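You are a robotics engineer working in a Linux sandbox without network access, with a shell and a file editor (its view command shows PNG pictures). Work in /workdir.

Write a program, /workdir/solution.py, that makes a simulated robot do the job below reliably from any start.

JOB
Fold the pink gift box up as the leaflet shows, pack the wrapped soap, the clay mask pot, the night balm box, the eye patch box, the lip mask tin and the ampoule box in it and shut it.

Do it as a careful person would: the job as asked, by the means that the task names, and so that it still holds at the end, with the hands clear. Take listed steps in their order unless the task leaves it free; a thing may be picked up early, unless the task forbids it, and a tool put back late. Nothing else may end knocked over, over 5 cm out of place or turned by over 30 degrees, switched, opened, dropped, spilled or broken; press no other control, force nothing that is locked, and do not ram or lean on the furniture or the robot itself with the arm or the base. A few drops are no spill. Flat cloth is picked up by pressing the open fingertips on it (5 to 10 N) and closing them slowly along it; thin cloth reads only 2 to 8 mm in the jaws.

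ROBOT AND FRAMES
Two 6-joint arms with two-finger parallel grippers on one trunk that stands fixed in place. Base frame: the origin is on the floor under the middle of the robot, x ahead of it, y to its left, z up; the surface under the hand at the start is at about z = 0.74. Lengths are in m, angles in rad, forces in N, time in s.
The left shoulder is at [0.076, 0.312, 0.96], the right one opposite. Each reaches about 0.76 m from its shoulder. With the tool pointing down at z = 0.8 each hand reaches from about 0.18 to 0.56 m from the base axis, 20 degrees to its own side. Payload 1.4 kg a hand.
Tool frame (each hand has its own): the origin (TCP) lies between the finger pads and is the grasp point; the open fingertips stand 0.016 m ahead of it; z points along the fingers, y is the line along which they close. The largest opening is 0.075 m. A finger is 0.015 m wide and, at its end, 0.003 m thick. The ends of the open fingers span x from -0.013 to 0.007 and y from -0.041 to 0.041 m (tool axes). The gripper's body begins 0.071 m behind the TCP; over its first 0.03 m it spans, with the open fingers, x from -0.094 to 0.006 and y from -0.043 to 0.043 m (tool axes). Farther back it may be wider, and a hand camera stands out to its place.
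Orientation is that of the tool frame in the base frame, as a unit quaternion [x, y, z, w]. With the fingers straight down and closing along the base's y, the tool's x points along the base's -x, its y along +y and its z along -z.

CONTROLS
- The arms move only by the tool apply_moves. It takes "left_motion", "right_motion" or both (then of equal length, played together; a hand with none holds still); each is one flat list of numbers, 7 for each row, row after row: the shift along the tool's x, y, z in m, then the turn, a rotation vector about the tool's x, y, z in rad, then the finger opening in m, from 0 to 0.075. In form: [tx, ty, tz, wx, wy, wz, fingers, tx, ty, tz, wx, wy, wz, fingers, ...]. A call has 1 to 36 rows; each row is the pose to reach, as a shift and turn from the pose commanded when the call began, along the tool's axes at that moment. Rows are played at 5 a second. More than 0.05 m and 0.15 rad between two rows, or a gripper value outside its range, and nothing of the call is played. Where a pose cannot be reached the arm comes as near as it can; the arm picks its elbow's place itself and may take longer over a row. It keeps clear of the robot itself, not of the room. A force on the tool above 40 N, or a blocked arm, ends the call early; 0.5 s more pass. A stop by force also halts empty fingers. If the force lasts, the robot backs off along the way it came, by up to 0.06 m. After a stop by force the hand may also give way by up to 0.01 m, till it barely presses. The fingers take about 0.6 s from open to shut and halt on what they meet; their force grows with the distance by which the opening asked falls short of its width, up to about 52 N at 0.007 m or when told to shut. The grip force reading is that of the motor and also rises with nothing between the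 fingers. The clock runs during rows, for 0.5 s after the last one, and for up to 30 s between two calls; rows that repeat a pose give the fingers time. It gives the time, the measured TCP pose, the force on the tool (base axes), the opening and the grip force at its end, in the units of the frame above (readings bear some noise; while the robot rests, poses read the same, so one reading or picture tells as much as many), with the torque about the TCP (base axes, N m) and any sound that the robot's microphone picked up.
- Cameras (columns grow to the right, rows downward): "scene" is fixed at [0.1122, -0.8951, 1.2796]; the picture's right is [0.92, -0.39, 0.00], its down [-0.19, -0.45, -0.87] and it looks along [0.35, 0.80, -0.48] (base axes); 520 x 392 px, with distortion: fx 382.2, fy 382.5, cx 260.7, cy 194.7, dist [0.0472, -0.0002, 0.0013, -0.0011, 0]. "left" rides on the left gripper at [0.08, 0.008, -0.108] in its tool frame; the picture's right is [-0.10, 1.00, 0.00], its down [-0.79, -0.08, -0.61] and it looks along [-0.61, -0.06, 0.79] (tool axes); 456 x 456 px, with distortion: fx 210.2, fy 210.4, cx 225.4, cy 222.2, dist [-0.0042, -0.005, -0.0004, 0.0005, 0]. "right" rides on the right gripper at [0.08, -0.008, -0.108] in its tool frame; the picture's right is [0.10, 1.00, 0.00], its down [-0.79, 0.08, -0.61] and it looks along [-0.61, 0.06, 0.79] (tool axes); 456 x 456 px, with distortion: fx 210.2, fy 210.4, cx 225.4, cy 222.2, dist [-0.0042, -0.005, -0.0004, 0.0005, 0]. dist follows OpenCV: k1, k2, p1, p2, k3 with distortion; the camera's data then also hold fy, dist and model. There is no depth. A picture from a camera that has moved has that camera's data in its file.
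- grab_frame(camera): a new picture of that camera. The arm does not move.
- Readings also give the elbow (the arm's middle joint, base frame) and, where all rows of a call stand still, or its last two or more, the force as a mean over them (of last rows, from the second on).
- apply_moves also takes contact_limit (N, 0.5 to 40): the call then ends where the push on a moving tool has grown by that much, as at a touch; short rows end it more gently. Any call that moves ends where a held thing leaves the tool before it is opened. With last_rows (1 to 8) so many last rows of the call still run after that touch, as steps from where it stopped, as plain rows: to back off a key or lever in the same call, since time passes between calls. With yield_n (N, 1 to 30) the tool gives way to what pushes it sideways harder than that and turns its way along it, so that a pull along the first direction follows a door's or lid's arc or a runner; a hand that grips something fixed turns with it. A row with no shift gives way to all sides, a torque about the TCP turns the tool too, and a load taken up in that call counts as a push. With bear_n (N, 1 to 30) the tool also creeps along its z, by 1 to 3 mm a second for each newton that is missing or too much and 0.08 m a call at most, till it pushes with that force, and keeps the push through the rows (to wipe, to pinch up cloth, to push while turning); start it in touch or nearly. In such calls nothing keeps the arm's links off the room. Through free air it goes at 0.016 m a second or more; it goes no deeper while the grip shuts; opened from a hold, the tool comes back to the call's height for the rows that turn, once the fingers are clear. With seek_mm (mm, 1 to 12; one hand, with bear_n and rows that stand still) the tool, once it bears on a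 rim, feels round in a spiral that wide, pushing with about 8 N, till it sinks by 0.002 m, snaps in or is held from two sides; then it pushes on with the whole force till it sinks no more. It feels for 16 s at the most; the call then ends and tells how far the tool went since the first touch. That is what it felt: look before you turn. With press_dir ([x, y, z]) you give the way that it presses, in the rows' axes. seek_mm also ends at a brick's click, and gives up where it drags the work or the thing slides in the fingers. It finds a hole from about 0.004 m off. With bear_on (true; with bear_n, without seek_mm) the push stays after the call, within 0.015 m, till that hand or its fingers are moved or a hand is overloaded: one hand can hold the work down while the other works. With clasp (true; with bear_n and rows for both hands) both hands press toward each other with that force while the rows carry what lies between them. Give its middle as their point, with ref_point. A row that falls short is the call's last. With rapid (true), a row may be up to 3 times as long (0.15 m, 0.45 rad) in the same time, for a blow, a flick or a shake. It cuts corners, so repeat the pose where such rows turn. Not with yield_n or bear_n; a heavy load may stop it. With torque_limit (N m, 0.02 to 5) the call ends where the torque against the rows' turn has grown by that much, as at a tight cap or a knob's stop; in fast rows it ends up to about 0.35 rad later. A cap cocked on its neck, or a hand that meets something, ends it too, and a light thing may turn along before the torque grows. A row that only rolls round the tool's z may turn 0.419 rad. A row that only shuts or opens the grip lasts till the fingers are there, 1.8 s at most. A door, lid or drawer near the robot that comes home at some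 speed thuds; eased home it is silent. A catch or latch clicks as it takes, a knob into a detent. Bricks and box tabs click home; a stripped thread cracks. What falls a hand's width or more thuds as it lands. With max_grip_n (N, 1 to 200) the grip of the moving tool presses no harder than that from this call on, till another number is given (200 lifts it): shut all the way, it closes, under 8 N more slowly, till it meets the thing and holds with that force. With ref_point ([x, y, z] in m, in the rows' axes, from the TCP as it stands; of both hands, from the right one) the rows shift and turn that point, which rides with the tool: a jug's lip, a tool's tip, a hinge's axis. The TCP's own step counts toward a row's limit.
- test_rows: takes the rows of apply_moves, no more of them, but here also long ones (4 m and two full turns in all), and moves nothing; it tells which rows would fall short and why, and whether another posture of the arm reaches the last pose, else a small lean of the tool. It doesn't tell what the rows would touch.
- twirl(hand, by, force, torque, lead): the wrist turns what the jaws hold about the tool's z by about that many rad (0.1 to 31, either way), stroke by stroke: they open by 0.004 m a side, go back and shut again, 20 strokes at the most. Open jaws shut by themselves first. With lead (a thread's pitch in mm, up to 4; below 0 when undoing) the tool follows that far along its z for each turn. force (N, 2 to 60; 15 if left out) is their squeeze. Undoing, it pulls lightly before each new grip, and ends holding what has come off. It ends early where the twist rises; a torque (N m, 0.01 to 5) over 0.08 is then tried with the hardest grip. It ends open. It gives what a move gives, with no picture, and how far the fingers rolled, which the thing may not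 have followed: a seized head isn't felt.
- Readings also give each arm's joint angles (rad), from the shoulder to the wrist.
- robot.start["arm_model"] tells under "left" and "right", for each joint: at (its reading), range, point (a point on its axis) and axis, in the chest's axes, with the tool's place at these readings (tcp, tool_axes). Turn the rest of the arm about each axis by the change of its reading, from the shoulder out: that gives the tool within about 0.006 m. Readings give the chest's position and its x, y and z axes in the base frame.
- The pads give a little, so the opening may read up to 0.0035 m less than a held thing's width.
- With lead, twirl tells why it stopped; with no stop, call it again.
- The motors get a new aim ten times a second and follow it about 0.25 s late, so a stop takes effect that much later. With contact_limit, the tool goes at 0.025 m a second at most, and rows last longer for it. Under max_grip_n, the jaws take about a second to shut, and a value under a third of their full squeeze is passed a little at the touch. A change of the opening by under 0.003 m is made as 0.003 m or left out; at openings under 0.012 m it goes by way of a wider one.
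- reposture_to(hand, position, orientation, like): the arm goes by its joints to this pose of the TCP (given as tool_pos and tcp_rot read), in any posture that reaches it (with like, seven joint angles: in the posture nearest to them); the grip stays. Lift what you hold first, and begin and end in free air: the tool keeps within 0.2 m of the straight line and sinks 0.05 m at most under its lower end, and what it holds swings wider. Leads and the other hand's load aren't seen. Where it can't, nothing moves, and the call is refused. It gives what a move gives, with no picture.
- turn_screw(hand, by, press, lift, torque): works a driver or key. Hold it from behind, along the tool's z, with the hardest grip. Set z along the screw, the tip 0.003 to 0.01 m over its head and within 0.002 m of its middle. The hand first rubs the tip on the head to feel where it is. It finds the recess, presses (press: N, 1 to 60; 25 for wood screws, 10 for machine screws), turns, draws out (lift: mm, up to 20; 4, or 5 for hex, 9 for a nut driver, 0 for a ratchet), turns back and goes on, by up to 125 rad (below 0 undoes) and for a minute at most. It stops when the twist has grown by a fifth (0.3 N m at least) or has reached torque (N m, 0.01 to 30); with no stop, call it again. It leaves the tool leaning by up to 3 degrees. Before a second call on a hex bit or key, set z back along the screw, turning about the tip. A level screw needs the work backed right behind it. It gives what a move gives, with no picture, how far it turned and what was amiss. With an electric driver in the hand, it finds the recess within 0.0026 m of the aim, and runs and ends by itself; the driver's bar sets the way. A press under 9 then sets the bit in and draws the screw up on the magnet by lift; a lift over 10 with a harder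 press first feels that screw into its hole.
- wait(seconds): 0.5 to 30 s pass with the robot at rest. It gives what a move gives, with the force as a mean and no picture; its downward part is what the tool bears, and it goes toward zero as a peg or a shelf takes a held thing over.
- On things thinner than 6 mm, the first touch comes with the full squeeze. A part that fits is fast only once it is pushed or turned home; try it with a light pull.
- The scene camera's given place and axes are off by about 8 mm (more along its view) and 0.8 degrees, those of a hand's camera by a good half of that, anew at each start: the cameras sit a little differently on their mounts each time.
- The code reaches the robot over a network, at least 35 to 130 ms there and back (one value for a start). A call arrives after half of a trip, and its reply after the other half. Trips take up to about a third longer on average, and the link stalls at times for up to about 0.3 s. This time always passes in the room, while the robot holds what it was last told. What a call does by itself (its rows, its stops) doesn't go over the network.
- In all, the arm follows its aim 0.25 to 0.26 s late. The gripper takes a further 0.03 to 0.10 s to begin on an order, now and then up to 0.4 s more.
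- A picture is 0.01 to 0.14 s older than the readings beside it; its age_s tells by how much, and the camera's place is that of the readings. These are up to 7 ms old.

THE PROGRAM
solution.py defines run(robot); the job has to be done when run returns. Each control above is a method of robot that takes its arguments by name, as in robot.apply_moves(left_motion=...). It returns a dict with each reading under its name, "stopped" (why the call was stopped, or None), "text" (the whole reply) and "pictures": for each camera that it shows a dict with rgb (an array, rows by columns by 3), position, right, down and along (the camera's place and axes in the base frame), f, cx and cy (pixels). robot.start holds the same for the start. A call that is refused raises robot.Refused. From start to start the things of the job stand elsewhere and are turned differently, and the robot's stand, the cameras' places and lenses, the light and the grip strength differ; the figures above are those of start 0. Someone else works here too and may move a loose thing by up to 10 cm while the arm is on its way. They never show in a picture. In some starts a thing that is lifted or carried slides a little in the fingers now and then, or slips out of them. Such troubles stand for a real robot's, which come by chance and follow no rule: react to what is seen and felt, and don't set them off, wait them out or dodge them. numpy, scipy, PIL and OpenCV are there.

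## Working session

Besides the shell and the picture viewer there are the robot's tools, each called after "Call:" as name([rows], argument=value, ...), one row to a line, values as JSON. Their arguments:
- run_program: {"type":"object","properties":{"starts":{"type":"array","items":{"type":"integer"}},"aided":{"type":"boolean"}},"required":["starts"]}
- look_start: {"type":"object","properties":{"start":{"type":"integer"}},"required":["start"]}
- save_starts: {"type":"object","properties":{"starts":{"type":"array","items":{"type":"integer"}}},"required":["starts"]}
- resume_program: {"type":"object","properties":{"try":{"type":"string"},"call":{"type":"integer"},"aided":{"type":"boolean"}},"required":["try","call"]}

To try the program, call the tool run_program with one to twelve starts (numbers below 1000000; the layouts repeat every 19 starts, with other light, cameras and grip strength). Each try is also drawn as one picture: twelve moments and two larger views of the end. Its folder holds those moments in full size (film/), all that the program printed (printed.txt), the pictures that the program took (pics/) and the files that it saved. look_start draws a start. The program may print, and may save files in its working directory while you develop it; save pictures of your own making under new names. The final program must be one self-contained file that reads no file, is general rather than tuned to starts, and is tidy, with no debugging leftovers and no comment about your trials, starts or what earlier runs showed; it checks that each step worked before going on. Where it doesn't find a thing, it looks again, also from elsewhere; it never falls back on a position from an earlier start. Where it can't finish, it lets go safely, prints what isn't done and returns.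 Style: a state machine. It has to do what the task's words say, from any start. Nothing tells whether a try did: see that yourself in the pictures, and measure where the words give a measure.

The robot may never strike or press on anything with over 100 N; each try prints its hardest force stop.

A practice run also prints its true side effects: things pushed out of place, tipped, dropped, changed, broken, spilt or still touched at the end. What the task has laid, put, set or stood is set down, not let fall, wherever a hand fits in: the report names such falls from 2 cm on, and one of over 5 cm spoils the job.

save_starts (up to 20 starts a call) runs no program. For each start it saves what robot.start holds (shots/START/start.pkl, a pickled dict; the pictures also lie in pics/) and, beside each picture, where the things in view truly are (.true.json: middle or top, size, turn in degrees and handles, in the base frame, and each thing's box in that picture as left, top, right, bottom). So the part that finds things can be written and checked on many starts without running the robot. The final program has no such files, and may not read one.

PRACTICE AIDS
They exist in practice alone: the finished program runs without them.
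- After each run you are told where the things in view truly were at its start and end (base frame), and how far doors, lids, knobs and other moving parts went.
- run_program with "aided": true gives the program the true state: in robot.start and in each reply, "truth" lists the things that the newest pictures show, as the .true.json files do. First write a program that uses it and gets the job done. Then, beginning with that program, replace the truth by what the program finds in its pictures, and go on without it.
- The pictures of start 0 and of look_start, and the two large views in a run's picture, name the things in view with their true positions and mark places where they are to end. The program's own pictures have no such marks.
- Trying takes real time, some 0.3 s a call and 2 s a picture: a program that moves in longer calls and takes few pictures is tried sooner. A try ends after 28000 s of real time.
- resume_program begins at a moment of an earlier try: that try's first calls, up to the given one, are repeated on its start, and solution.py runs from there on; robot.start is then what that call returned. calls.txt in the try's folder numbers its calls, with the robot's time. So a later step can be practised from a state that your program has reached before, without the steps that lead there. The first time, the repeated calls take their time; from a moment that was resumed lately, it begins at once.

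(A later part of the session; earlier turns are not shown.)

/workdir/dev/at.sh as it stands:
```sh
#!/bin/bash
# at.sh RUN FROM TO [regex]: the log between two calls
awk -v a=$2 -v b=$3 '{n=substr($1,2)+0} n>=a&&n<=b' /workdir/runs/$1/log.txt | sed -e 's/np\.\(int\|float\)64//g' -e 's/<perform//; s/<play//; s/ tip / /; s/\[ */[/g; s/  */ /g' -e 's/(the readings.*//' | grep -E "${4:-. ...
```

```bash
cd /workdir; dev/seq.sh 077
```

```text
077_start0 |#0 t=0 |#10 t=11 Cla:near=20 Sco:near=88 > Cla:far=5 Cla:far=26 Sco:far=88 |#133 t=187 > For:nfe=79 > For:ffe=80 For:nbe=78 Squ:nbe=93 > For:fbe=80 Squ:fbe=94 |#310 t=532 Cla:inne=26 Sco:inne=90 > Lif:fron=28,66 > Tuc:fron ~click=90,88,92 |#480 t=793 Cla:nw=19 Cla:nw=35 Pin:nw=63 Cla:nw=79 Cla:nw=91 > Cla:fw=31 > Pin:fw=70 Cla:fw <#641 the right hand was stopped: stopped in row>=70 Cla:fw=95 Cla:flap=31 Pin:flap=47 |#707 t=1113 Hoi:back=23,0 |#734 t=1162 |#942 t=1520 Shu:back=88,95! <#992 #992 PRINT The box is packed and shut.>
077_start1 |#0 t=0 |#10 t=9 > Cla:near=18 Sco:near=91 > Cla:far=4 Cla:far=6 Cla:far=25 Sco:far=88 |#167 t=234 > For:nfe=79 > For:ffe=80 For:nbe=79 Squ:nbe=96 > For:fbe=81 Squ:fbe=94 |#349 t=576 Cla:inne=0 Cla:inne=22 Sco:inne=90 > Lif:fron=28,66 > Tuc:fron ~click <#524 the left hand was stopped: out of reach>=90,87,92! Tuc:fron <#619 the left hand was stopped: out of reach>=90,87,92 |#643 t=993 Cla:nw=6 > Cla:nw=28 Pin:nw=64 Cla:nw=92 Cla:fw=10 Cla:fw=34 Pin:fw=70 Cla:fw=94 Cla:flap=29 Pin:flap=47 |#838 t=1261 Hoi:back=25,0 |#862 t=1312 > |#1032 t=1604 Shu:back=88,94! <#1083 #1083 PRINT The box is packed and shut.>
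077_start10 |#0 t=0 |#10 t=15 > Cla:near <#37 the right hand was stopped: stopped in row>=0 > Cla:near=15 Sco:near=91 > Cla:far=10 Cla:far=31 Sco:far=88 |#193 t=260 > For:nfe=78 > For:ffe=80 For:nbe=78 Squ:nbe=93 > For:fbe=79 Squ:fbe=93 |#390 t=623 Cla:inne=0 Cla:inne <#422 the right hand was stopped: stopped in row>=0 Cla:inne=27 Sco:inne=90 > Lif:fron=29,64 > Tuc:fron <#564 the left hand was stopped: stopped in row >=51,1,83! > Tuc:fron ~click <#640 the right hand was stopped: out of reach>=90,88,92 |#656 t=1004 > Cla:nw=19 > Pin:nw=70 Cla:nw=95 Cla:fw=28 Pin:fw=71 Cla:fw=94 > Cla:flap=29 Pin:flap=47 |#833 t=1256 > Hoi:back=25,-1! |#870 t=1323 <#988 the night balm box can't be brought to the> <#1001 the night balm box can't be brought to the> <#1012 the night balm box can't be brought to the> <#1023 the night balm box can't be brought to the> <#1034 the night balm box can't be brought to the> <#1045 the night balm box can't be brought to the> <#1056 the night balm box can't be brought to the> <#1067 the night balm box can't be brought to the> <#1078 the night balm box can't be brought to the> <#1089 the night balm box can't be brought to the> <#1099 the night balm box can't be brought to the> <#1110 the night balm box can't be brought to the> <#1121 the night balm box can't be brought to the> <#1132 the night balm box can't be brought to the> <#1142 the night balm box can't be brought to the> <#1153 the night balm box can't be brought to the> <#1164 the night balm box can't be brought to the> <#1175 the night balm box can't be brought to the> <#1186 the night balm box can't be brought to the> <#1197 the night balm box can't be brought to the> <#1204 pack the goods, shut the lid.>
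077_start11 |#0 t=0 |#10 t=10 Cla:near=21 Sco:near=89 Cla:far=18 > Sco:far=87 |#116 t=175 > For:nfe=78 > For:ffe=78 For:nbe=78 Squ:nbe=93 For:fbe=80 Squ:fbe=93 |#277 t=489 Cla:inne=0 Cla:inne=2 Cla:inne=24 > Sco:inne=90 > Lif:fron=27,65 > Tuc:fron ~click=90,87,92 |#499 t=797 Cla:nw=8 Cla:nw=25 > Pin:nw=70 Cla:nw=94 > Cla:fw=14 > Pin:fw=12 Cla:fw=38 Pin:fw=70 Cla:fw=94 > Cla:flap=32 |#717 t=1097 Hoi:back=19,-1 |#740 t=1140 |#934 t=1434 > Shu:back=82,54 Shu:back <#1012 the box isn't where it was>=82,54 > #1022 CRASH Traceback
077_start12 |#0 t=0 |#10 t=10 > Cla:near=19 Sco:near=89 > Cla:far=6 Cla:far=22 Sco:far=88 |#149 t=205 > For:nfe=79 > For:ffe=78 For:nbe=78 Squ:nbe=93 > For:fbe=80 Squ:fbe=93 |#327 t=534 Cla:inne=17 Sco:inne=91 > Lif:fron=30,61 > Tuc:fron ~click=90,86,93 |#494 t=779 Cla:nw=0 Cla:nw=4 Cla:nw=31 Pin:nw <#557 the right hand was stopped: stopped in row>=31 > Pin:nw <#588 the right hand was stopped: stopped in row>=30 > Pin:nw=63 Cla:nw=73 Cla:nw=83 > Cla:nw=95 Cla:fw=30 > Pin:fw=70 Cla:fw=94 Cla:flap=31 Pin:flap=46 |#789 t=1178 Hoi:back=23,0 |#816 t=1222 <#901 the left hand was stopped: stopped in row > |#984 t=1510 Shu:back=88,95! <#1033 #1033 PRINT The box is packed and shut.>
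077_start13 |#0 t=0 |#10 t=16 Cla:near=23 Sco:near=88 > Cla:far=16 Sco:far=89 |#118 t=181 > For:nfe=78 > For:ffe=79 For:nbe=79 Squ:nbe=93 > For:fbe=80 Squ:fbe=93 |#302 t=519 Cla:inne=19 Sco:inne=91 > Lif:fron=30,61 > Tuc:fron ~click=90,88,92 |#502 t=814 Cla:nw=10 Cla:nw=26 Pin:nw=69 Cla:nw=94 > Cla:fw=16 > Pin:fw=12 Cla:fw=36 Pin:fw=70 Cla:fw=94 > Cla:flap=29 |#712 t=1121 > Hoi:back=26,0 |#750 t=1193 >*2 <#890 the night balm box can't be brought to the> > |#951 t=1504 > Shu:back=52,49 > Shu:back <#1043 the box isn't where it was>=53,50! > Shu:back <#1083 the box isn't where it was>=51,49! > Shu:back <#1123 the box isn't where it was>=52,49! > Shu:back <#1162 the box isn't where it was> #1169 END Enough('troubles')
077_start2 |#0 t=0 |#10 t=11 >*2 Cla:near=14 Sco:near=86 > Cla:far=6 Cla:far=25 Sco:far=90 |#159 t=228 > For:nfe=79 > For:ffe=80 > For:nbe=80 Squ:nbe=94 For:fbe=80 Squ:fbe=93 |#338 t=561 Cla:inne=23 Sco:inne=90 Lif:fron=28,66 > Tuc:fron ~click=90,88,92 |#479 t=763 > Cla:nw=26 > Pin:nw=70 Cla:nw=80 Cla:nw=95 Cla:fw=31! > Pin:fw=70 Cla:fw=95 Cla:flap=31 Pin:flap=47 |#666 t=1035 Hoi:back=26,0 |#693 t=1083 > <#803 the box isn't where it was> |#851 t=1336 > Shu:back=90,93! <#912 #912 PRINT The box is packed and shut.>
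077_start3 |#0 t=0 |#10 t=10 Cla:near=22 Sco:near=89 Cla:far <#72 the right hand was stopped: stopped in row>=6 Cla:far <#99 the right hand was stopped: stopped in row>=5 > Cla:far <#134 the right hand was stopped: stopped in row>=25 Sco:far=89 |#173 t=239 > For:nfe=79 > For:ffe=74 For:nbe=79 Squ:nbe=93 > For:fbe=79 Squ:fbe=93 |#364 t=596 Cla:inne=0 Cla:inne=23 > Sco:inne=89 > Lif:fron=29,66 > Tuc:fron ~click=90,88,92! Tuc:fron=90,88,91!*2 >*2 Tuc:fron=90,88,91 |#832 t=1267 Cla:nw=0 Cla:nw=7 Cla:nw=25 Pin:nw=64 Cla:nw=66 Cla:nw=83 Cla:nw=91 > Cla:fw=12 > Pin:fw=69 Cla:fw=94 Cla:flap=31 Pin:flap=47 |#1060 t=1580 > Hoi:back=28,0 |#1098 t=1645 |#1228 t=1847 Shu:back <#1246 the box isn't where it was>=26,82! > Shu:back <#1299 the box isn't where it was>=2,89! > Shu:back <#1341 the box isn't where it was>=17,52! > Shu:back #1370 END Enough('time')
077_start5 |#0 t=0 |#10 t=9 Cla:near=18 Sco:near=90 > Cla:far=17 Sco:far=90 |#114 t=167 > For:nfe=79 > For:ffe=80 For:nbe=80 Squ:nbe=95 > For:fbe=79 Squ:fbe=93 |#299 t=515 Cla:inne=23 Sco:inne=90 > Lif:fron=29,64 > Tuc:fron ~click=90,86,94 |#469 t=766 Cla:nw=10 Cla:nw=25 > Pin:nw=70 Cla:nw=87 > Cla:fw=12 Cla:nw=97! Cla:fw=37 Pin:fw=70 Cla:fw=95 Cla:flap=28 Pin:flap=47 |#684 t=1068 > Hoi:back=25,-1 |#718 t=1131 > |#860 t=1368 > Shu:back=88,94! <#926 #926 PRINT The box is packed and shut.>
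077_start6 |#0 t=0 |#10 t=10 > Cla:near=0 Cla:near=25 > Sco:near=90 > Cla:far=5 Cla:far=22 Sco:far=86 |#185 t=252 > For:nfe=80 > For:ffe=80 For:nbe=78! For:nbe=82! Squ:nbe=94 > For:fbe=80 Squ:fbe=94 |#392 t=633 Cla:inne <#405 the right hand was stopped: stopped in row>=0 Cla:inne=27 > Sco:inne=90 Lif:fron=27,68 >*2 Tuc:fron ~click=90,89,91! Tuc:fron=90,95,84 |#691 t=1054 > Cla:nw=0 Cla:nw=25 > Pin:nw=70 Cla:nw=93 > Cla:fw=7 Cla:fw=32 Pin:fw=70 Cla:fw=94 Cla:flap=26 Pin:flap=48 |#909 t=1349 > Hoi:back=26,0 |#948 t=1423 > |#1126 t=1715 > Shu:back <#1157 the box isn't where it was>=6,69! <#1180 the box isn't seen as expected> > Shu:back <#1211 the box isn't where it was>=18,32! > Shu:back <#1249 the box isn't where it was> #1256 END Enough('troubles')
077_start8 |#0 t=0 |#10 t=12 >*5 #84 NOROOM 102s <#84 there is no room for the next stroke> > Cla:near=13 Sco:near=89 > Cla:far=0 Cla:far=8 Cla:far=28 Sco:far=89 |#255 t=362 > For:nfe=78 > For:ffe=80 For:nbe=79 Squ:nbe=94 > For:fbe=81 Squ:fbe=94 |#448 t=711 > Cla:inne=25 Sco:inne=91 Lif:fron=27,67 Tuc:fron ~click=90,89,91 |#596 t=924 > Cla:nw=17 Cla:nw=28 > Pin:nw=70 Cla:nw=94 Cla:fw=33 Pin:fw=70 Cla:fw=95 > Cla:flap=35 |#774 t=1184 > Hoi:back=25,0 |#812 t=1249 <#971 the ampoule box can't be brought to the bo> |#1005 t=1546 > Shu:back=83,57*2 Shu:back=83,58 > Shu:back <#1182 the box isn't where it was>=83,58 > <#1194 the right hand was stopped: stopped in row> > <#1209 the right hand was stopped: stopped in row> > <#1223 the right hand was stopped: stopped in row> #1229 END Enough('troubles')
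077_start9 |#0 t=0 |#10 t=8 Cla:near=22 Sco:near=88 > Cla:far=11 Sco:far=88 |#115 t=165 > For:nfe=78 > For:ffe=78 For:nbe=78 Squ:nbe=93 > For:fbe=81 Squ:fbe=94 |#298 t=495 Cla:inne=21 Sco:inne=90 > Lif:fron=28,68 > Tuc:fron ~click=90,88,92 |#453 t=725 Cla:nw=28 Pin:nw=63 Cla:nw=83 Cla:nw=96 Cla:fw=0 Cla:fw=24 > Pin:fw=70 Cla:fw=94 Cla:flap=31 Pin:flap=47 |#638 t=978 > Hoi:back=24,0 |#673 t=1040 |#836 t=1307 Shu:back=88,94! <#886 #886 PRINT The box is packed and shut.>
```

```bash
cd /workdir; W=170 dev/at.sh 077_start6 1144 1158 ; echo; W=170 dev/at.sh 077_start13 967 1009 | cut -c1-170; echo; W=170 dev/at.sh 077_start13 1030 1043
```

```text
#1144 GLANCE good True 0.63 at 0.318 -0.140 -1 err [2.6 4.2 -0.5] near 92/90 far 94/91? front 90/90? top 90/95? inner 82/84? back 26/25 flap 44/48 nw 95/92 fw 89/88 nfe 8
#1144 STROKE Shut ['back', 'lid'] (1, 0)
#1145 travel<join l [319 -14 99] err [-1 3 -1] w 0.0 g 36 F [0 0 2] [315 -142 0 y0 t0] front=90 top=95 inner=84 lid=-1 flap=48 nw=92 fw=88 nfe=90
#1146 play l [317 -46 36] err [-3 1 1] w 0.0 g 37 F [-3 4 1] [315 -142 0 y0 t0] near=90 far=91 front=90 top=95 inner=84 lid=-1 flap=48 nfe=90
#1147 settle l [320 -48 35] err [0 -1 0] w 0.0 g 37 F [-4 3 2] [315 -142 0 y0 t0] near=90 far=91 front=90 top=95 inner=84 lid=-1 flap=48 nfe=90
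#1148 play l [320 -60 36] err [0 -1 2] w 0.0 g 37 F [-3 4 2] [315 -142 0 y0 t0] near=90 far=91 front=90 top=95 inner=84 lid=-1 flap=48 nfe=90
#1149 play r [306 -407 59] err [-9 -2 3] w 0.0 g 39 F [-2 2 1] [315 -142 0 y0 t0] far=91 front=90 top=95 inner=84 lid=-1 flap=48 nw=92 nfe=90
#1150 settle r [313 -406 57] err [-2 -1 1] w 0.0 g 39 F [-4 2 2] [315 -142 0 y0 t0] front=90 top=95 inner=84 lid=-1 flap=48 nw=92 fw=88 nfe=90
#1151 play r [322 -159 150] err [5 0 -6] w 0.0 g 38 F [-1 -1 2] [315 -141 0 y0 t0] front=90 top=95 inner=84 lid=30 flap=48 nw=92 fw=88 nfe=90
#1152 play l [326 -19 97] err [6 -2 -3] w 0.0 g 37 F [4 -3 -2] [315 -141 0 y0 t0] front=90 top=95 inner=84 lid=30 flap=48 nw=92 fw=88 nfe=90
#1153 play r [322 -139 137] err [4 -1 -5] w 0.0 g 39 F [0 -4 5] [315 -128 0 y0 t0] front=90 top=95 inner=84 lid=36 flap=48 nw=92 fw=88 nfe=90
#1154 play r [322 -194 55] err [3 -4 -8] w 60.5 g 0 F [2 -1 -3] [314 -80 0 y0 t0] front=90 top=95 inner=84 back=75 lid=18 nfe=90 nbe=92 fbe=90
#1155 play l [321 -51 150] err [1 -1 -1] w 0.0 g 37 F [0 0 -3] [314 -80 0 y0 t0] top=95 back=75 lid=18 flap=47 nw=92 fw=87 nbe=92 fbe=90
#1157 GLANCE BAD False 0.34 at 0.318 -0.140 -1 err [3.6 -57.8 -0.5] near 92/90? far 94/91? front 90/90? top 90/95 inner 82/84? back 89/75 lid 58/18 flap 44/47 nw 95/92 fw
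#1157 PRINT shut the lid: the box isn't where it was
#1158 let_go<take_turn l [320 -51 150] err [-1 0 0] w 19.9 g 0 F [2 1 -2] [314 -80 0 y0 t0] top=95 back=75 lid=18 flap=47 nw=92 fw=87 nbe=92 fbe=90

#967 GLANCE good True 0.62 at 0.407 -0.090 -15 err [3.7 0.9 -0.4] near 92/91 far 93/91? front 86/90? top 72/87? inner 108/92? back 25/25 flap 30/29 nw 97/94 fw 93/92 nfe 
#967 STROKE Shut ['back', 'lid'] (1, 0)
#968 travel<join l [439 25 101] err [-2 -3 1] w 0.0 g 39 F [-7 2 1] [404 -89 0 y-15 t0] front=90 top=87 inner=92 flap=29 nw=94 nfe=90
#969 play l [432 -5 38] err [-2 -4 4] w 0.0 g 40 F [-7 4 1] [404 -89 0 y-15 t0] near=91 far=91 front=90 top=87 inner=92 flap=29 nfe=90
#970 settle l [434 -3 36] err [0 -2 1] w 0.0 g 40 F [-2 1 1] [404 -89 0 y-15 t0] near=91 far=91 front=90 top=87 inner=92 flap=29 nfe=90
#971 settle l [434 -2 35] err [1 -1 0] w 0.0 g 40 F [-1 0 2] [404 -89 0 y-15 t0] near=91 far=91 front=90 top=87 inner=92 flap=29 nfe=90
#972 play l [430 -11 32] err [0 1 -2] w 0.0 g 39 F [-8 5 2] [404 -89 0 y-15 t0] near=91 far=91 front=90 top=87 inner=92 flap=29 nfe=90
#973 play r [333 -343 63] err [-4 0 1] w 0.0 g 40 F [0 0 3] [404 -89 0 y-15 t0] far=91 front=90 top=87 inner=92 flap=29 nw=94 nfe=90
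#974 settle r [338 -344 61] err [1 -1 -1] w 0.0 g 39 F [-4 2 2] [404 -89 0 y-15 t0] far=91 front=90 top=87 inner=92 flap=29 fw=92 nfe=90
#975 play r [399 -112 159] err [-3 -1 2] w 0.0 g 39 F [-5 -2 0] [404 -89 0 y-15 t0] front=90 top=87 inner=92 lid=25 flap=29 nw=94 fw=92 nfe=90
#976 play l [445 27 90] err [4 0 -10] w 0.0 g 39 F [2 -2 -2] [404 -89 0 y-15 t0] front=90 top=87 inner=92 lid=26 flap=29 nw=94 fw=92 nfe=90
#977 play r [406 -84 141] err [-2 1 2] w 0.0 g 39 F [-5 -1 1] [404 -89 0 y-15 t0] front=90 top=87 inner=92 lid=42 flap=29 nw=94 fw=92 nfe=90
#978 play r [395 -140 62] err [0 -1 -1] w 59.8 g 0 F [-2 -2 0] [405 -77 0 y-11 t0] front=90 top=87 inner=92 back=90 lid=52 flap=29 nbe=92 fbe=92
#979 play l [438 -2 144] err [5 2 -7] w 0.0 g 40 F [2 0 -2] [406 -77 0 y-11 t0] top=87 back=90 lid=52 flap=20 nw=94 fw=92 nbe=92 fbe=92
#981 GLANCE good True 0.79 at 0.405 -0.081 -12 err [-0. -1.7 -0.8] near 92/91? far 93/91? front 87/90? top 72/87 inner 109/92? back 89/90 lid 54/52 flap 18/20 nw 97/94 fw
#982 play r [397 -133 63] err [1 -3 0] w 59.5 g 0 F [-6 -5 4] [406 -72 0 y-11 t0] top=87 back=90 lid=51 flap=24 nw=94 fw=92 nbe=92 fbe=92
#983 settle r [396 -131 64] err [0 -1 1] w 59.5 g 0 F [1 -8 4] [405 -70 0 y-11 t0] top=87 back=90 lid=51 flap=23 nw=94 fw=92 nbe=92 fbe=92
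#985 GLANCE good True 0.82 at 0.405 -0.073 -11 err [0.3 -1.1 -0.4] near 93/91? far 93/91? front 87/90? top 72/87 inner 109/92? back 89/90 lid 54/51 flap 18/23 nw 97/94 fw
#986 play r [395 -126 62] err [-1 -3 -1] w 59.3 g 0 F [-6 -11 6] [404 -67 0 y-12 t0] top=87 back=90 lid=53 flap=18 nw=94 fw=92 nbe=92 fbe=92
#987 settle r [396 -125 62] err [-1 -3 -1] w 59.3 g 0 F [-6 -10 6] [404 -67 0 y-12 t0] top=87 back=90 lid=55 flap=13 nw=94 fw=92 nbe=92 fbe=92
#988 settle r [396 -125 61] err [-1 -2 -2] w 59.3 g 0 F [-4 -11 5] [404 -67 0 y-12 t0] top=87 back=90 lid=56 flap=6 nw=94 fw=92 nbe=92 fbe=92
#989 close l [422 21 122] err [-1 13 -11] w 0.0 g 39 F [8 2 1] [398 -58 0 y-7 t0] front=90 top=87 inner=92 back=90 lid=52 flap=47 nbe=92 fbe=92
#990 settle<close l [426 14 132] err [3 6 -1] w 0.0 g 40 F [-6 10 -2] [400 -55 0 y-8 t0] top=87 back=90 lid=47 flap=50 nw=94 fw=92 nbe=92 fbe=92
#991 settle<close l [426 13 131] err [3 5 -2] w 0.0 g 39 F [0 8 1] [400 -55 0 y-8 t0] top=87 back=91 lid=46 flap=52 nw=94 fw=92 nbe=92 fbe=92
#992 close l [420 -19 96] err [2 -5 1] w 0.0 g 40 F [-6 7 -2] [400 -52 0 y-8 t0] front=90 top=87 inner=92 back=90 lid=45 flap=122 nbe=92 fbe=92
#993 settle<close l [420 -18 95] err [2 -4 0] w 0.0 g 40 F [7 -2 -2] [400 -52 0 y-8 t0] front=90 top=87 inner=92 back=90 lid=46 flap=123 nbe=92 fbe=92
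#994 settle<close l [419 -16 95] err [1 -2 -1] w 0.0 g 40 F [7 -4 -1] [400 -52 0 y-8 t0] front=90 top=87 inner=92 back=90 lid=46 flap=121 nbe=92 fbe=92
#995 close r [394 -113 65] err [-2 10 8] w 59.8 g 0 F [0 -6 8] [400 -49 0 y-8 t0] front=90 top=87 inner=92 back=90 lid=46 flap=124 nbe=92 fbe=92
#996 close l [418 -14 84] err [-1 -3 5] w 0.0 g 39 F [0 1 3] [400 -49 0 y-8 t0] front=90 top=87 inner=92 back=88 lid=53 flap=124 nbe=92 fbe=92
#997 settle<close l [418 -12 80] err [-1 -1 2] w 0.0 g 39 F [0 0 3] [400 -49 0 y-8 t0] front=90 top=87 inner=92 back=87 lid=55 flap=123 nbe=92 fbe=92
#998 settle<close l [418 -12 79] err [-1 -1 1] w 0.0 g 39 F [0 1 2] [400 -49 0 y-8 t0] front=90 top=87 inner=92 back=87 lid=56 flap=122 nbe=92 fbe=92
#999 close r [396 -110 60] err [-1 12 9] w 60.0 g 1 F [0 -1 7] [400 -49 0 y-8 t0] front=90 top=87 inner=92 back=90 lid=53 flap=125 nbe=92 fbe=92
#1000 close l [418 -12 68] err [-1 -1 1] w 0.0 g 39 F [0 1 3] [400 -49 0 y-8 t0] front=90 top=87 inner=92 back=87 lid=62 flap=125 nbe=92 fbe=92
#1001 close r [396 -110 56] err [0 13 10] w 60.0 g 1 F [-2 -2 7] [400 -49 0 y-8 t0] front=90 top=87 inner=92 back=89 lid=60 flap=128 nbe=92 fbe=92
#1002 close l [417 -11 59] err [-2 0 0] w 0.0 g 40 F [1 1 1] [400 -49 0 y-8 t0] front=90 top=87 inner=92 back=86 lid=66 flap=126 nbe=92 fbe=92
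#1003 close r [396 -109 52] err [0 14 12] w 60.0 g 1 F [-4 -3 9] [400 -49 0 y-8 t0] front=90 top=87 inner=92 back=88 lid=65 flap=126 nbe=92 fbe=92
#1004 close l [430 44 93] err [-1 -3 -7] w 0.0 g 40 F [2 0 -2] [400 -49 0 y-8 t0] front=90 top=87 inner=92 back=90 lid=67 flap=63 nbe=92 fbe=92
#1005 close r [398 -111 43] err [2 12 8] w 60.0 g 0 F [0 0 4] [400 -49 0 y-8 t0] front=90 top=87 inner=92 back=90 lid=76 flap=63 nbe=92 fbe=92
#1006 close r [398 -110 38] err [2 12 7] w 60.0 g 0 F [-4 0 6] [400 -49 0 y-8 t0] front=90 top=87 inner=92 back=90 lid=84 flap=62 nbe=92 fbe=92
#1007 close r [399 -110 36] err [2 13 10] w 60.0 g 1 F [-1 0 7] [400 -49 0 y-8 t0] front=90 top=87 inner=92 back=90 lid=84 flap=57 nbe=92 fbe=92
#1008 close r [398 -108 34] err [2 14 12] w 60.0 g 1 F [-5 -5 10] [400 -49 0 y-8 t0] front=90 top=87 inner=92 back=91 lid=86 flap=46 nbe=94 fbe=94
#1009 close r [401 -117 101] err [5 9 1] w 70.1 g 0 F [0 1 -2] [401 -48 0 y-8 t0] front=90 top=87 inner=92 back=74 lid=51 flap=60 fw=92 fbe=91
#1009 TURN shut 1 t=1585

#1030 GLANCE good True 0.77 at 0.406 -0.094 -7 err [2.2 0.4 -0.2] near 93/91? far 94/91 front 89/90? top 73/87? inner 108/92? back 53/50 lid 46/48 flap 58/60 nw 94/94 fw 
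#1030 STROKE Shut ['back', 'lid'] (1, 0)
#1031 travel<join l [421 25 99] err [-2 -3 0] w 0.0 g 42 F [-6 2 0] [404 -92 0 y-7 t0] front=90 top=87 inner=92 lid=48 flap=60 nw=94 fw=92
#1032 play l [419 -6 38] err [0 -4 3] w 0.0 g 42 F [0 1 2] [404 -92 0 y-7 t0] near=91 far=91 front=90 top=87 inner=92 lid=48 flap=60
#1033 settle l [419 -4 34] err [0 -2 0] w 0.0 g 42 F [0 0 2] [404 -92 0 y-7 t0] near=91 far=91 front=90 top=87 inner=92 lid=48 flap=60
#1034 play l [416 -15 35] err [-2 -2 1] w 0.0 g 42 F [-2 2 1] [404 -92 0 y-7 t0] near=91 far=91 front=90 top=87 inner=92 lid=48 flap=60
#1035 play r [389 -206 164] err [-2 -1 2] w 0.0 g 40 F [0 0 3] [404 -92 0 y-7 t0] far=91 front=90 top=87 inner=92 lid=48 flap=60 nw=94 fw=92
#1036 settle r [391 -205 162] err [-1 0 0] w 0.0 g 40 F [-3 -1 1] [404 -92 0 y-7 t0] far=91 front=90 top=87 inner=92 lid=48 flap=60 nw=94 fw=92
#1037 play r [396 -117 162] err [-7 -3 5] w 0.0 g 40 F [-5 -9 9] [403 -88 2 y-8 t1] far=91 front=90 top=87 inner=92 lid=55 flap=60 nw=94 fw=92
#1038 play l [423 27 94] err [1 0 -6] w 0.0 g 42 F [0 0 -2] [408 -79 0 y-9 t0] front=90 top=87 inner=92 back=65 lid=54 flap=60 nw=94 fw=92
#1039 play r [404 -86 143] err [-2 1 6] w 0.0 g 40 F [-2 -3 5] [412 -43 0 y-6 t0] far=91 front=90 top=87 inner=92 back=65 lid=54 flap=60 nw=94 fw=92
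#1040 play r [400 -144 60] err [-1 0 -3] w 60.0 g 0 F [-1 -1 -2] [415 -13 0 y-5 t0] front=90 top=87 inner=92 back=51 lid=49 nw=94 nbe=93 fbe=93
#1041 play l [420 -6 147] err [1 -1 -4] w 0.0 g 42 F [-1 1 -2] [415 -13 0 y-5 t0] top=87 back=51 lid=49 flap=60 nw=94 fw=92 nbe=93 fbe=93
#1043 GLANCE BAD False 0.24 at 0.406 -0.094 -7 err [-8.8 -78.6 -2.2] near 93/91? far 94/91? front 89/90? top 73/87 inner 108/92? back 89/51 lid 58/49 flap 58/60 nw 94/94 
#1043 PRINT shut the lid: the box isn't where it was
```

```bash
cd /workdir; cat dev/lib.py; cat dev/p4_know.py
```

```text
import pickle,json,glob,os,sys,time
for f in sorted(glob.glob('/workdir/dev/p[1-9]*_*.py')): exec(compile(open(f).read(),f,'exec'))
np.set_printoptions(linewidth=200,suppress=True,precision=3)
def load(run): return pickle.load(open(f'/workdir/runs/{run}/log.pkl','rb'))
def meas(l,h): return pose(Rotation.from_quat(l[h+'_tcp_rot']).as_matrix(),l[h+'_tool_pos'])
NAMES={'right side':'near','left side':'far','front wall':'front','wall top':'top','inner wall':'inner','back wall':'back','lid':'lid','lid flap':'flap','right lid wing':'near wing','left lid wing':'far wing','right front ear':'near front ear','left front ear':'far front ear','right back ear':'near back ear','left back ear':'far back ear'}
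def truebox(T):
    b=T['pink gift box']; return Box(b['centre'][0],b['centre'][1],np.radians((b['yaw']+360)%360-180),{v:np.radians(T[k]['now']) for k,v in NAMES.items() if k in T})
def draw(view,box,scale=2,reach=3,gamma=0.6):
    im=cv2.resize((255*(view.rgb[...,::-1]/255.)**gamma).astype(np.uint8),None,fx=scale,fy=scale,interpolation=cv2.INTER_CUBIC)
    e=Edges(view,box); m,s=e.match(reach)
    for p,o,l,k in zip(e.pixels,e.outline,e.line,s):
        cv2.circle(im,tuple(int(v) for v in ((p+0.5)*scale-0.5).round()),1,((0,255,0) if o else (255,0,0) if l else (255,255,0)) if k>0.2 else (0,0,255),-1)
    return im
def sheet(ims,cols,out='/workdir/v/a.png'):
    H=max(i.shape[0] for i in ims);W=max(i.shape[1] for i in ims)
    ims=[cv2.copyMakeBorder(i,0,H-i.shape[0],0,W-i.shape[1],0) for i in ims]
    while len(ims)%cols: ims.append(np.zeros_like(ims[0]))
    cv2.imwrite(out,np.vstack([np.hstack(ims[r:r+cols]) for r in range(0,len(ims),cols)]))
def truth(k):
    T={}
    for f in glob.glob(f'/workdir/shots/{k}/pics/*.true.json'):
        d=json.load(open(f)); d=d if isinstance(d,list) else d.get('things',d)
        for t in d: T[t['name'].replace('pink gift box ','')]=t
    return T
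def start(k): return pickle.load(open(f'/workdir/shots/{k}/start.pkl','rb'))
class R_: pass
def mkrig(s):
    r=R_(); r.start=s; return Rig(r)
import io
class _U(pickle.Unpickler):
    def persistent_load(s,i): return globals()[i]
def Unpick(b): return _U(io.BytesIO(b)).load()
def replay(L,n,k=0):
    """estimate before, views and groups of the look that ended at call n"""
    E,vs,groups=Unpick(L[n]['updates'][k]); views=[]
    for i,(cam,given,pivot,gain,free) in enumerate(vs):
        m=max(j for j in L if j<=n and cam in L[j]['pics'])
        v=View(L[m]['pics'][cam],cam); v.pose=v.given=given; v.pivot,v.gain,v.free=pivot,gain,(np.unpackbits(free)[:v.free.size].reshape(v.free.shape) if free.ndim==1 else free).astype(np.float32); views.append(v)
    return E,views,groups
def looks(L): return [n for n in L if 'updates' in L[n]]
def snapshot(run,n): return Unpick(load(run)[n]['state'])
def experiment():
    s=open('/tmp/e.py').read(); exec(s,globals())
def rig_at(L,n,E=None):
    r=R_(); r.start=L[0]['start']; rig=Rig(r); rig.reading=L[n]['last']
    if E: rig.estimate=E
    return rig
def box_err(E,T):
    b=truebox(T); c=carry(E.box.frame(),[0,0.002,0]); return np.array([(c[0]-b.x)*1000,(c[1]-b.y)*1000,np.degrees(E.mean[2]-b.yaw)])


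# ---------------------------------------------------------------- what is known

SLOT = {name: k for k, name in enumerate(["x", "y", "yaw"] + CREASES)}
OWN = len(SLOT)
ERRORS = {"left": slice(OWN, OWN + 9), "right": slice(OWN + 9, OWN + 18),
          "scene": slice(OWN + 18, OWN + 24)}
VIEW_DOUBT = np.repeat([0.0012, 0.005], 3)      # what is left of a camera's error in each picture


def choices(step=4.0, **ranges):
    """All the ways that creases may stand, from ranges in degrees."""
    found = [{}]
    for name, (low, high) in ranges.items():
        angles = np.radians(np.linspace(low, high, int((high - low) / step) + 2))
        found = [folds | {name.replace("_", " "): angle} for folds in found for angle in angles]
    return found


class Estimate:
    """The box's place and creases, each arm's errors (offsets of its joints and its base) and
    the error of the scene camera's pose, with their covariance."""

    def __init__(self):
        arm = np.diag(np.r_[np.radians([0.5, 0.4, 0.4, 3.0, 1.8, 1.8]), 0.004, 0.004, 0.004])
        arm[6, 3] = 0.25 * arm[3, 3]        # the wrist's offset is made up for at the base
        self.mean = np.zeros(OWN + 24)
        self.cov = block_diag(np.eye(3), 1e-5 * np.eye(OWN - 3), arm @ arm.T, arm @ arm.T,
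                              np.diag(np.repeat([0.008, 0.014], 3) ** 2))

    @staticmethod
    def box_of(state):
        return Box(*state[:3], dict(zip(CREASES, state[3:OWN])))

    @property
    def box(self):
        return self.box_of(self.mean)

    def angle(self, crease):
        return math.degrees(self.mean[SLOT[crease]])

    def doubt(self, name):
        return math.sqrt(self.cov[SLOT[name], SLOT[name]])

    def assume(self, name, value, doubt):
        k = SLOT[name]
        self.cov[k], self.cov[:, k] = 0, 0
        self.mean[k], self.cov[k, k] = value, doubt ** 2

    def loosen(self, doubt, *names):
        for name in names:
            self.cov[SLOT[name], SLOT[name]] += doubt ** 2

    def disturb(self, doubt):
        """The box may have moved by about that much."""
        self.loosen(doubt, "x", "y")
        self.loosen(5 * doubt, "yaw")

    def place(self, box, doubt):
        for name, value, scale in (("x", box.x, 1), ("y", box.y, 1), ("yaw", box.yaw, 5)):
            self.assume(name, value, scale * doubt)

    @staticmethod
    def arm_gain(J):
        """How an arm's errors move its tool."""
        return np.c_[J, np.eye(6)[:, :3]]

    def arm_error(self, hand, J):
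        return self.arm_gain(J) @ self.mean[ERRORS[hand]]

    def learn(self, hand, slopes, miss, doubt):
        """Take in one measure that depends on an arm's errors."""
        row = np.zeros(len(self.mean))
        row[ERRORS[hand]] = slopes
        spread = self.cov @ row
        gain = spread / (row @ spread + doubt ** 2)
        self.mean, self.cov = self.mean + gain * miss, self.cov - np.outer(gain, spread)

    def search(self, views, box, reach, groups=()):
        """Slide and turn the box, and try the creases' choices, till it covers the pink best."""
        def cover(box):
            return sum(view.cover(box) for view in views)
        for step in np.geomspace(max(reach / 2, 0.004), 0.002, 4):
            for group in groups if step > 0.003 else ():
                box = max((box.folded(folds) for folds in group), key=cover)
            best = cover(box)
            for _ in range(8):
                moves = [box.moved(box.x + dx, box.y + dy, box.yaw + 6 * da) for dx, dy, da
                         in step * np.vstack([np.eye(3), -np.eye(3)])]
                moves += [box.turned(side * 6 * step, [0, v, 0])
                          for side in (1, -1) for v in (0.12, -0.15)]
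                scores = [cover(moved) for moved in moves]
                if max(scores) <= best:
                    break
                box, best = moves[int(np.argmax(scores))], max(scores)
        return box

    def refine(self, views, state, reaches, without=()):
        """Fit everything to the edges in the pictures, from a first guess. It gives the state
        with each view's own error, and its information."""
        size = len(self.mean)
        prior = block_diag(np.linalg.inv(self.cov), *[np.diag(VIEW_DOUBT ** -2.0)] * len(views))
        centre = np.r_[self.mean, np.zeros(6 * len(views))]
        state = np.r_[state, centre[len(state):]]
        left_out = sum((CARRIES[name] for name in without), np.zeros(len(PANELS), int)) > 0
        gains = [np.zeros((6, len(state))) for _ in views]
        for k, (view, gain) in enumerate(zip(views, gains)):
            gain[:, ERRORS[view.camera]] = view.gain
            gain[:, size + 6 * k:size + 6 * k + 6] = np.eye(6)
        for reach in reaches:
            box, rows, misses, weights = self.box_of(state), [], [], []
            for view, gain in zip(views, gains):
                view.correct(gain @ state)
                seen = Edges(view, box)
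                miss, sure = seen.match(reach)
                own, camera = seen.slopes(box, CREASES)
                row = camera @ gain
                row[:, :OWN] = own
                rows.append(row)
                misses.append(miss)
                weights.append(0.5 * sure * ~left_out[seen.owner] * (~seen.line | (reach < 9)))
            step, information, _ = robust_step(
                np.vstack(rows), np.concatenate(misses), np.concatenate(weights),
                prior, state - centre, reach)
            state = state + step
        for view, gain in zip(views, gains):
            view.correct(gain @ state)
        return state, information

    def update(self, views, groups=()):
        """Take in new pictures; each group lists the ways that some creases may stand now.
        It tells whether the pictures bear the box out, and only then keeps what they show."""
        for view in views:
            view.correct(view.gain @ self.mean[ERRORS[view.camera]])
        box = self.search(views, self.box, 2 * self.doubt("x"), groups)
        loose = [name for group in groups for name in group[0]]
        for name in loose:
            self.assume(name, box.folds[name], 0.15)
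        unsure = any(np.diag(self.cov)[ERRORS[view.camera]][3] > 4e-4 for view in views)
        state = self.refine(views, np.r_[box.x, box.y, box.yaw, self.mean[3:]],
                            (24, 17, 12, 8, 5) if unsure else (10, 7, 5), loose)[0]
        for group in groups:
            box = self.box_of(state)
            boxes = sorted((box.folded(folds) for folds in group),
                           key=lambda box: -sum(view.cover(box) for view in views))[:40]
            box = max(boxes, key=lambda box: sum(
                Edges(view, box).evidence() + view.cover(box) / 12 for view in views))
            for name in group[0]:
                state[SLOT[name]] = self.mean[SLOT[name]] = box.folds[name]
        state, information = self.refine(views, state, (5, 4, 3, 3))
        shown = np.concatenate([Edges(view, self.box_of(state)).shown() for view in views])
        self.agreement = shown.sum() / (len(shown) + 10)
        if self.agreement < 0.52:
            return False
        size = len(self.mean)
        self.mean, self.cov = state[:size], np.linalg.inv(information)[:size, :size]
        return True

    def update_widely(self, views, groups=()):
        """As update; where the pictures agree only so-so, it also tries that the box has moved
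        farther than was expected."""
        wide = copy.deepcopy(self)
        seen = self.update(views, groups)
        if self.agreement < 0.67:
            wide.disturb(0.02)
            if wide.update(views, groups) and wide.agreement > self.agreement + 0.03:
                self.mean, self.cov, self.agreement, seen = wide.mean, wide.cov, wide.agreement, True
        return seen

    def find(self, view):
        """Look for the box anywhere on the table, in the scene picture."""
        view.correct(self.mean[ERRORS["scene"]])
        x, y = np.meshgrid(np.arange(0.1, 0.85, 0.005), np.arange(-0.8, 0.5, 0.005))
        pink = view.read(view.pink, view.project(np.stack([x, y, np.full(x.shape, TABLE)], -1)))
        blob = largest(cv2.erode((pink > 0.2).astype(np.uint8), np.ones((3, 3))))
        if not blob.any():
            return False
        middle = self.box.moved(0, 0, 0).corners().mean(0)
        boxes = []
        for yaw in np.radians(np.arange(-180, 180, 15)):
            off = turn(UP, yaw) @ middle
            boxes.append(self.box.moved(x[blob].mean() - off[0], y[blob].mean() - off[1], yaw))
        boxes = sorted(boxes, key=view.cover)[-8:]
        self.place(max((self.search([view], box, 0.05) for box in boxes), key=view.cover), 0.02)
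        return True
```

```bash
cd /workdir; sed -n 1,75p dev/p2_box.py
```

```text
# ---------------------------------------------------------------- the box

TABLE = 0.74
CARD = 0.0015                           # thickness of the card
MID = 0.00085                           # height of the creases over the table


class Panel:
    """A flat part of the blank. Measures are in mm in the flat blank: u across the
    sides, v towards the front wall, from the middle of the floor."""

    def __init__(self, parent, hinge, out, outline):
        self.parent = parent
        self.hinge = np.array([*hinge, 0.0]) / 1000
        self.out = np.array([*out, 0.0])
        self.axis = np.cross(self.out, UP)
        corners = np.array([[u, v, 0.0] for u, v in outline]) / 1000
        sides = np.roll(corners, -1, 0) - corners
        if np.cross(sides[0], sides[1])[2] < 0:
            corners = corners[::-1]
            sides = np.roll(corners, -1, 0) - corners
        self.corners = corners
        self.normals = np.array([unit(np.cross(s, UP)) for s in sides])
        self.limits = (self.normals * corners).sum(1)
        self.length = float(((corners - self.hinge) @ self.out).max())
        rim = np.vstack([np.linspace(a, a + side, int(np.linalg.norm(side) / 0.005) + 2)
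                         for a, side in zip(corners, sides)])
        self.rim = rim[(rim - self.hinge) @ self.out > 0.003] if parent else rim[:0]


def both_ways(half):
    return half + [(-u, v) for u, v in half[::-1]]


def blank_panels():
    panels = {
        "floor": Panel(None, (0, 0), (1, 0), both_ways([(96, -74.5), (96, 74.5)])),
        "front": Panel("floor", (0, 74.5), (0, 1), both_ways([(95.5, 74.5), (95.5, 126.5)])),
        "top": Panel("front", (0, 126.5), (0, 1), both_ways([(95.5, 126.5), (95.5, 131.3)])),
        "inner": Panel("top", (0, 131.3), (0, 1), both_ways([(93, 131.3), (93, 182.7)])),
        "back": Panel("floor", (0, -74.5), (0, -1), both_ways([(95.5, -126.5), (95.5, -74.5)])),
        "lid": Panel("back", (0, -126.5), (0, -1), both_ways([(92.5, -268.5), (92.5, -126.5)])),
        "flap": Panel("lid", (0, -268.5), (0, -1), both_ways([(76.5, -313.5), (87.6, -268.5)])),
    }
    for name, s in (("near", -1), ("far", 1)):
        def mirror(outline):
            return [(s * u, v) for u, v in outline]
        panels[name] = Panel("floor", (s * 96, 0), (s, 0), mirror(
            [(96, -72.2), (148, -72.2), (148, 72.2), (96, 72.2)]))
        panels[name + " front ear"] = Panel(name, (s * 122, 72.2), (0, 1), mirror(
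            [(97.6, 72.2), (146.8, 72.2), (146.8, 113), (135.7, 131.5), (97.6, 131.5)]))
        panels[name + " back ear"] = Panel(name, (s * 122, -72.2), (0, -1), mirror(
            [(97.6, -72.2), (146.8, -72.2), (146.8, -110.5), (135.7, -128.8), (97.6, -128.8)]))
        panels[name + " wing"] = Panel("lid", (s * 92.5, -197), (s, 0), mirror(
            [(92.5, -129), (136.2, -179), (136.2, -245.5), (92.5, -263.5)]))
    return panels


PANELS = blank_panels()
CREASES = [name for name in PANELS if name != "floor"]


def lineage(name):
    return [name] + lineage(PANELS[name].parent) if name else []


CARRIES = {crease: np.array([crease in lineage(name) for name in PANELS]) for crease in CREASES}


class Box:
    """Where the box stands and how far each crease is folded (rad)."""

    def __init__(self, x, y, yaw, folds=None):
```

```bash
cd /workdir; ls runs | cut -d_ -f1 | uniq -c | awk '{printf "%s(%s) ",$2,$1}'; echo; grep -l "Clamp \['flap" runs/*/log.txt | head -20; grep -h -o "flap=[0-9]*" runs/0[0-6]*/log.txt | sort | uniq -c | sort -t= -k2 -n | awk '{printf "%s:%s ",$2,$1}' | tail -c 900
```

```text
002(1) 003(2) 004(1) 005(1) 006(1) 007(5) 008(2) 009(4) 010(3) 011(3) 012(2) 013(2) 014(2) 015(1) 016(1) 017(2) 018(2) 019(2) 020(2) 021(1) 022(3) 023(3) 024(4) 025(3) 026(2) 027(2) 028(3) 029(3) 030(2) 031(2) 032(2) 033(1) 034(1) 035(1) 036(1) 037(1) 038(1) 039(3) 040(1) 041(2) 042(1) 043(1) 044(1) 045(1) 046(1) 047(1) 048(1) 049(1) 050(1) 051(1) 052(1) 053(1) 054(1) 055(1) 056(1) 057(1) 058(1) 059(1) 060(1) 061(1) 062(1) 063(1) 064(1) 065(1) 066(1) 067(1) 068(1) 069(1) 070(6) 071(1) 072(8) 073(10) 074(8) 075(1) 076(5) 077(12) 
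flap=:1 flap=0:1 flap=1:219 flap=2:18 flap=4:1 flap=5:3 flap=6:45 flap=7:1 flap=9:3 flap=11:1 flap=12:2 flap=14:1 flap=15:14 flap=16:1 flap=18:2 flap=19:18 flap=20:4 flap=21:1 flap=23:1 flap=24:5 flap=25:2 flap=26:2 flap=27:1 flap=28:3 flap=29:9 flap=30:8 flap=32:1 flap=33:3 flap=34:1 flap=35:2 flap=37:1 flap=38:14 flap=39:7 flap=40:12 flap=41:1 flap=42:1 flap=43:1 flap=44:4 flap=45:1 flap=46:6 flap=47:32 flap=48:102 flap=49:2 flap=50:2 flap=52:2 flap=58:1 flap=59:2 flap=60:4 flap=61:4 flap=62:1 flap=63:2 flap=65:1 flap=67:15 flap=70:4 flap=71:2 flap=72:7 flap=74:2 flap=75:10 flap=76:3 flap=78:1 flap=83:3 flap=86:3 flap=87:4 flap=88:1 flap=89:1 flap=90:4 flap=91:1 flap=92:1 flap=93:5 flap=94:56 flap=95:144 flap=96:42 flap=97:13 flap=98:4 flap=99:1 flap=100:1 flap=103:2 flap=105:1 flap=106:2 flap=108:3 flap=109:1 flap=129:1 flap=144:1 flap=145:2 flap=172:1 
```

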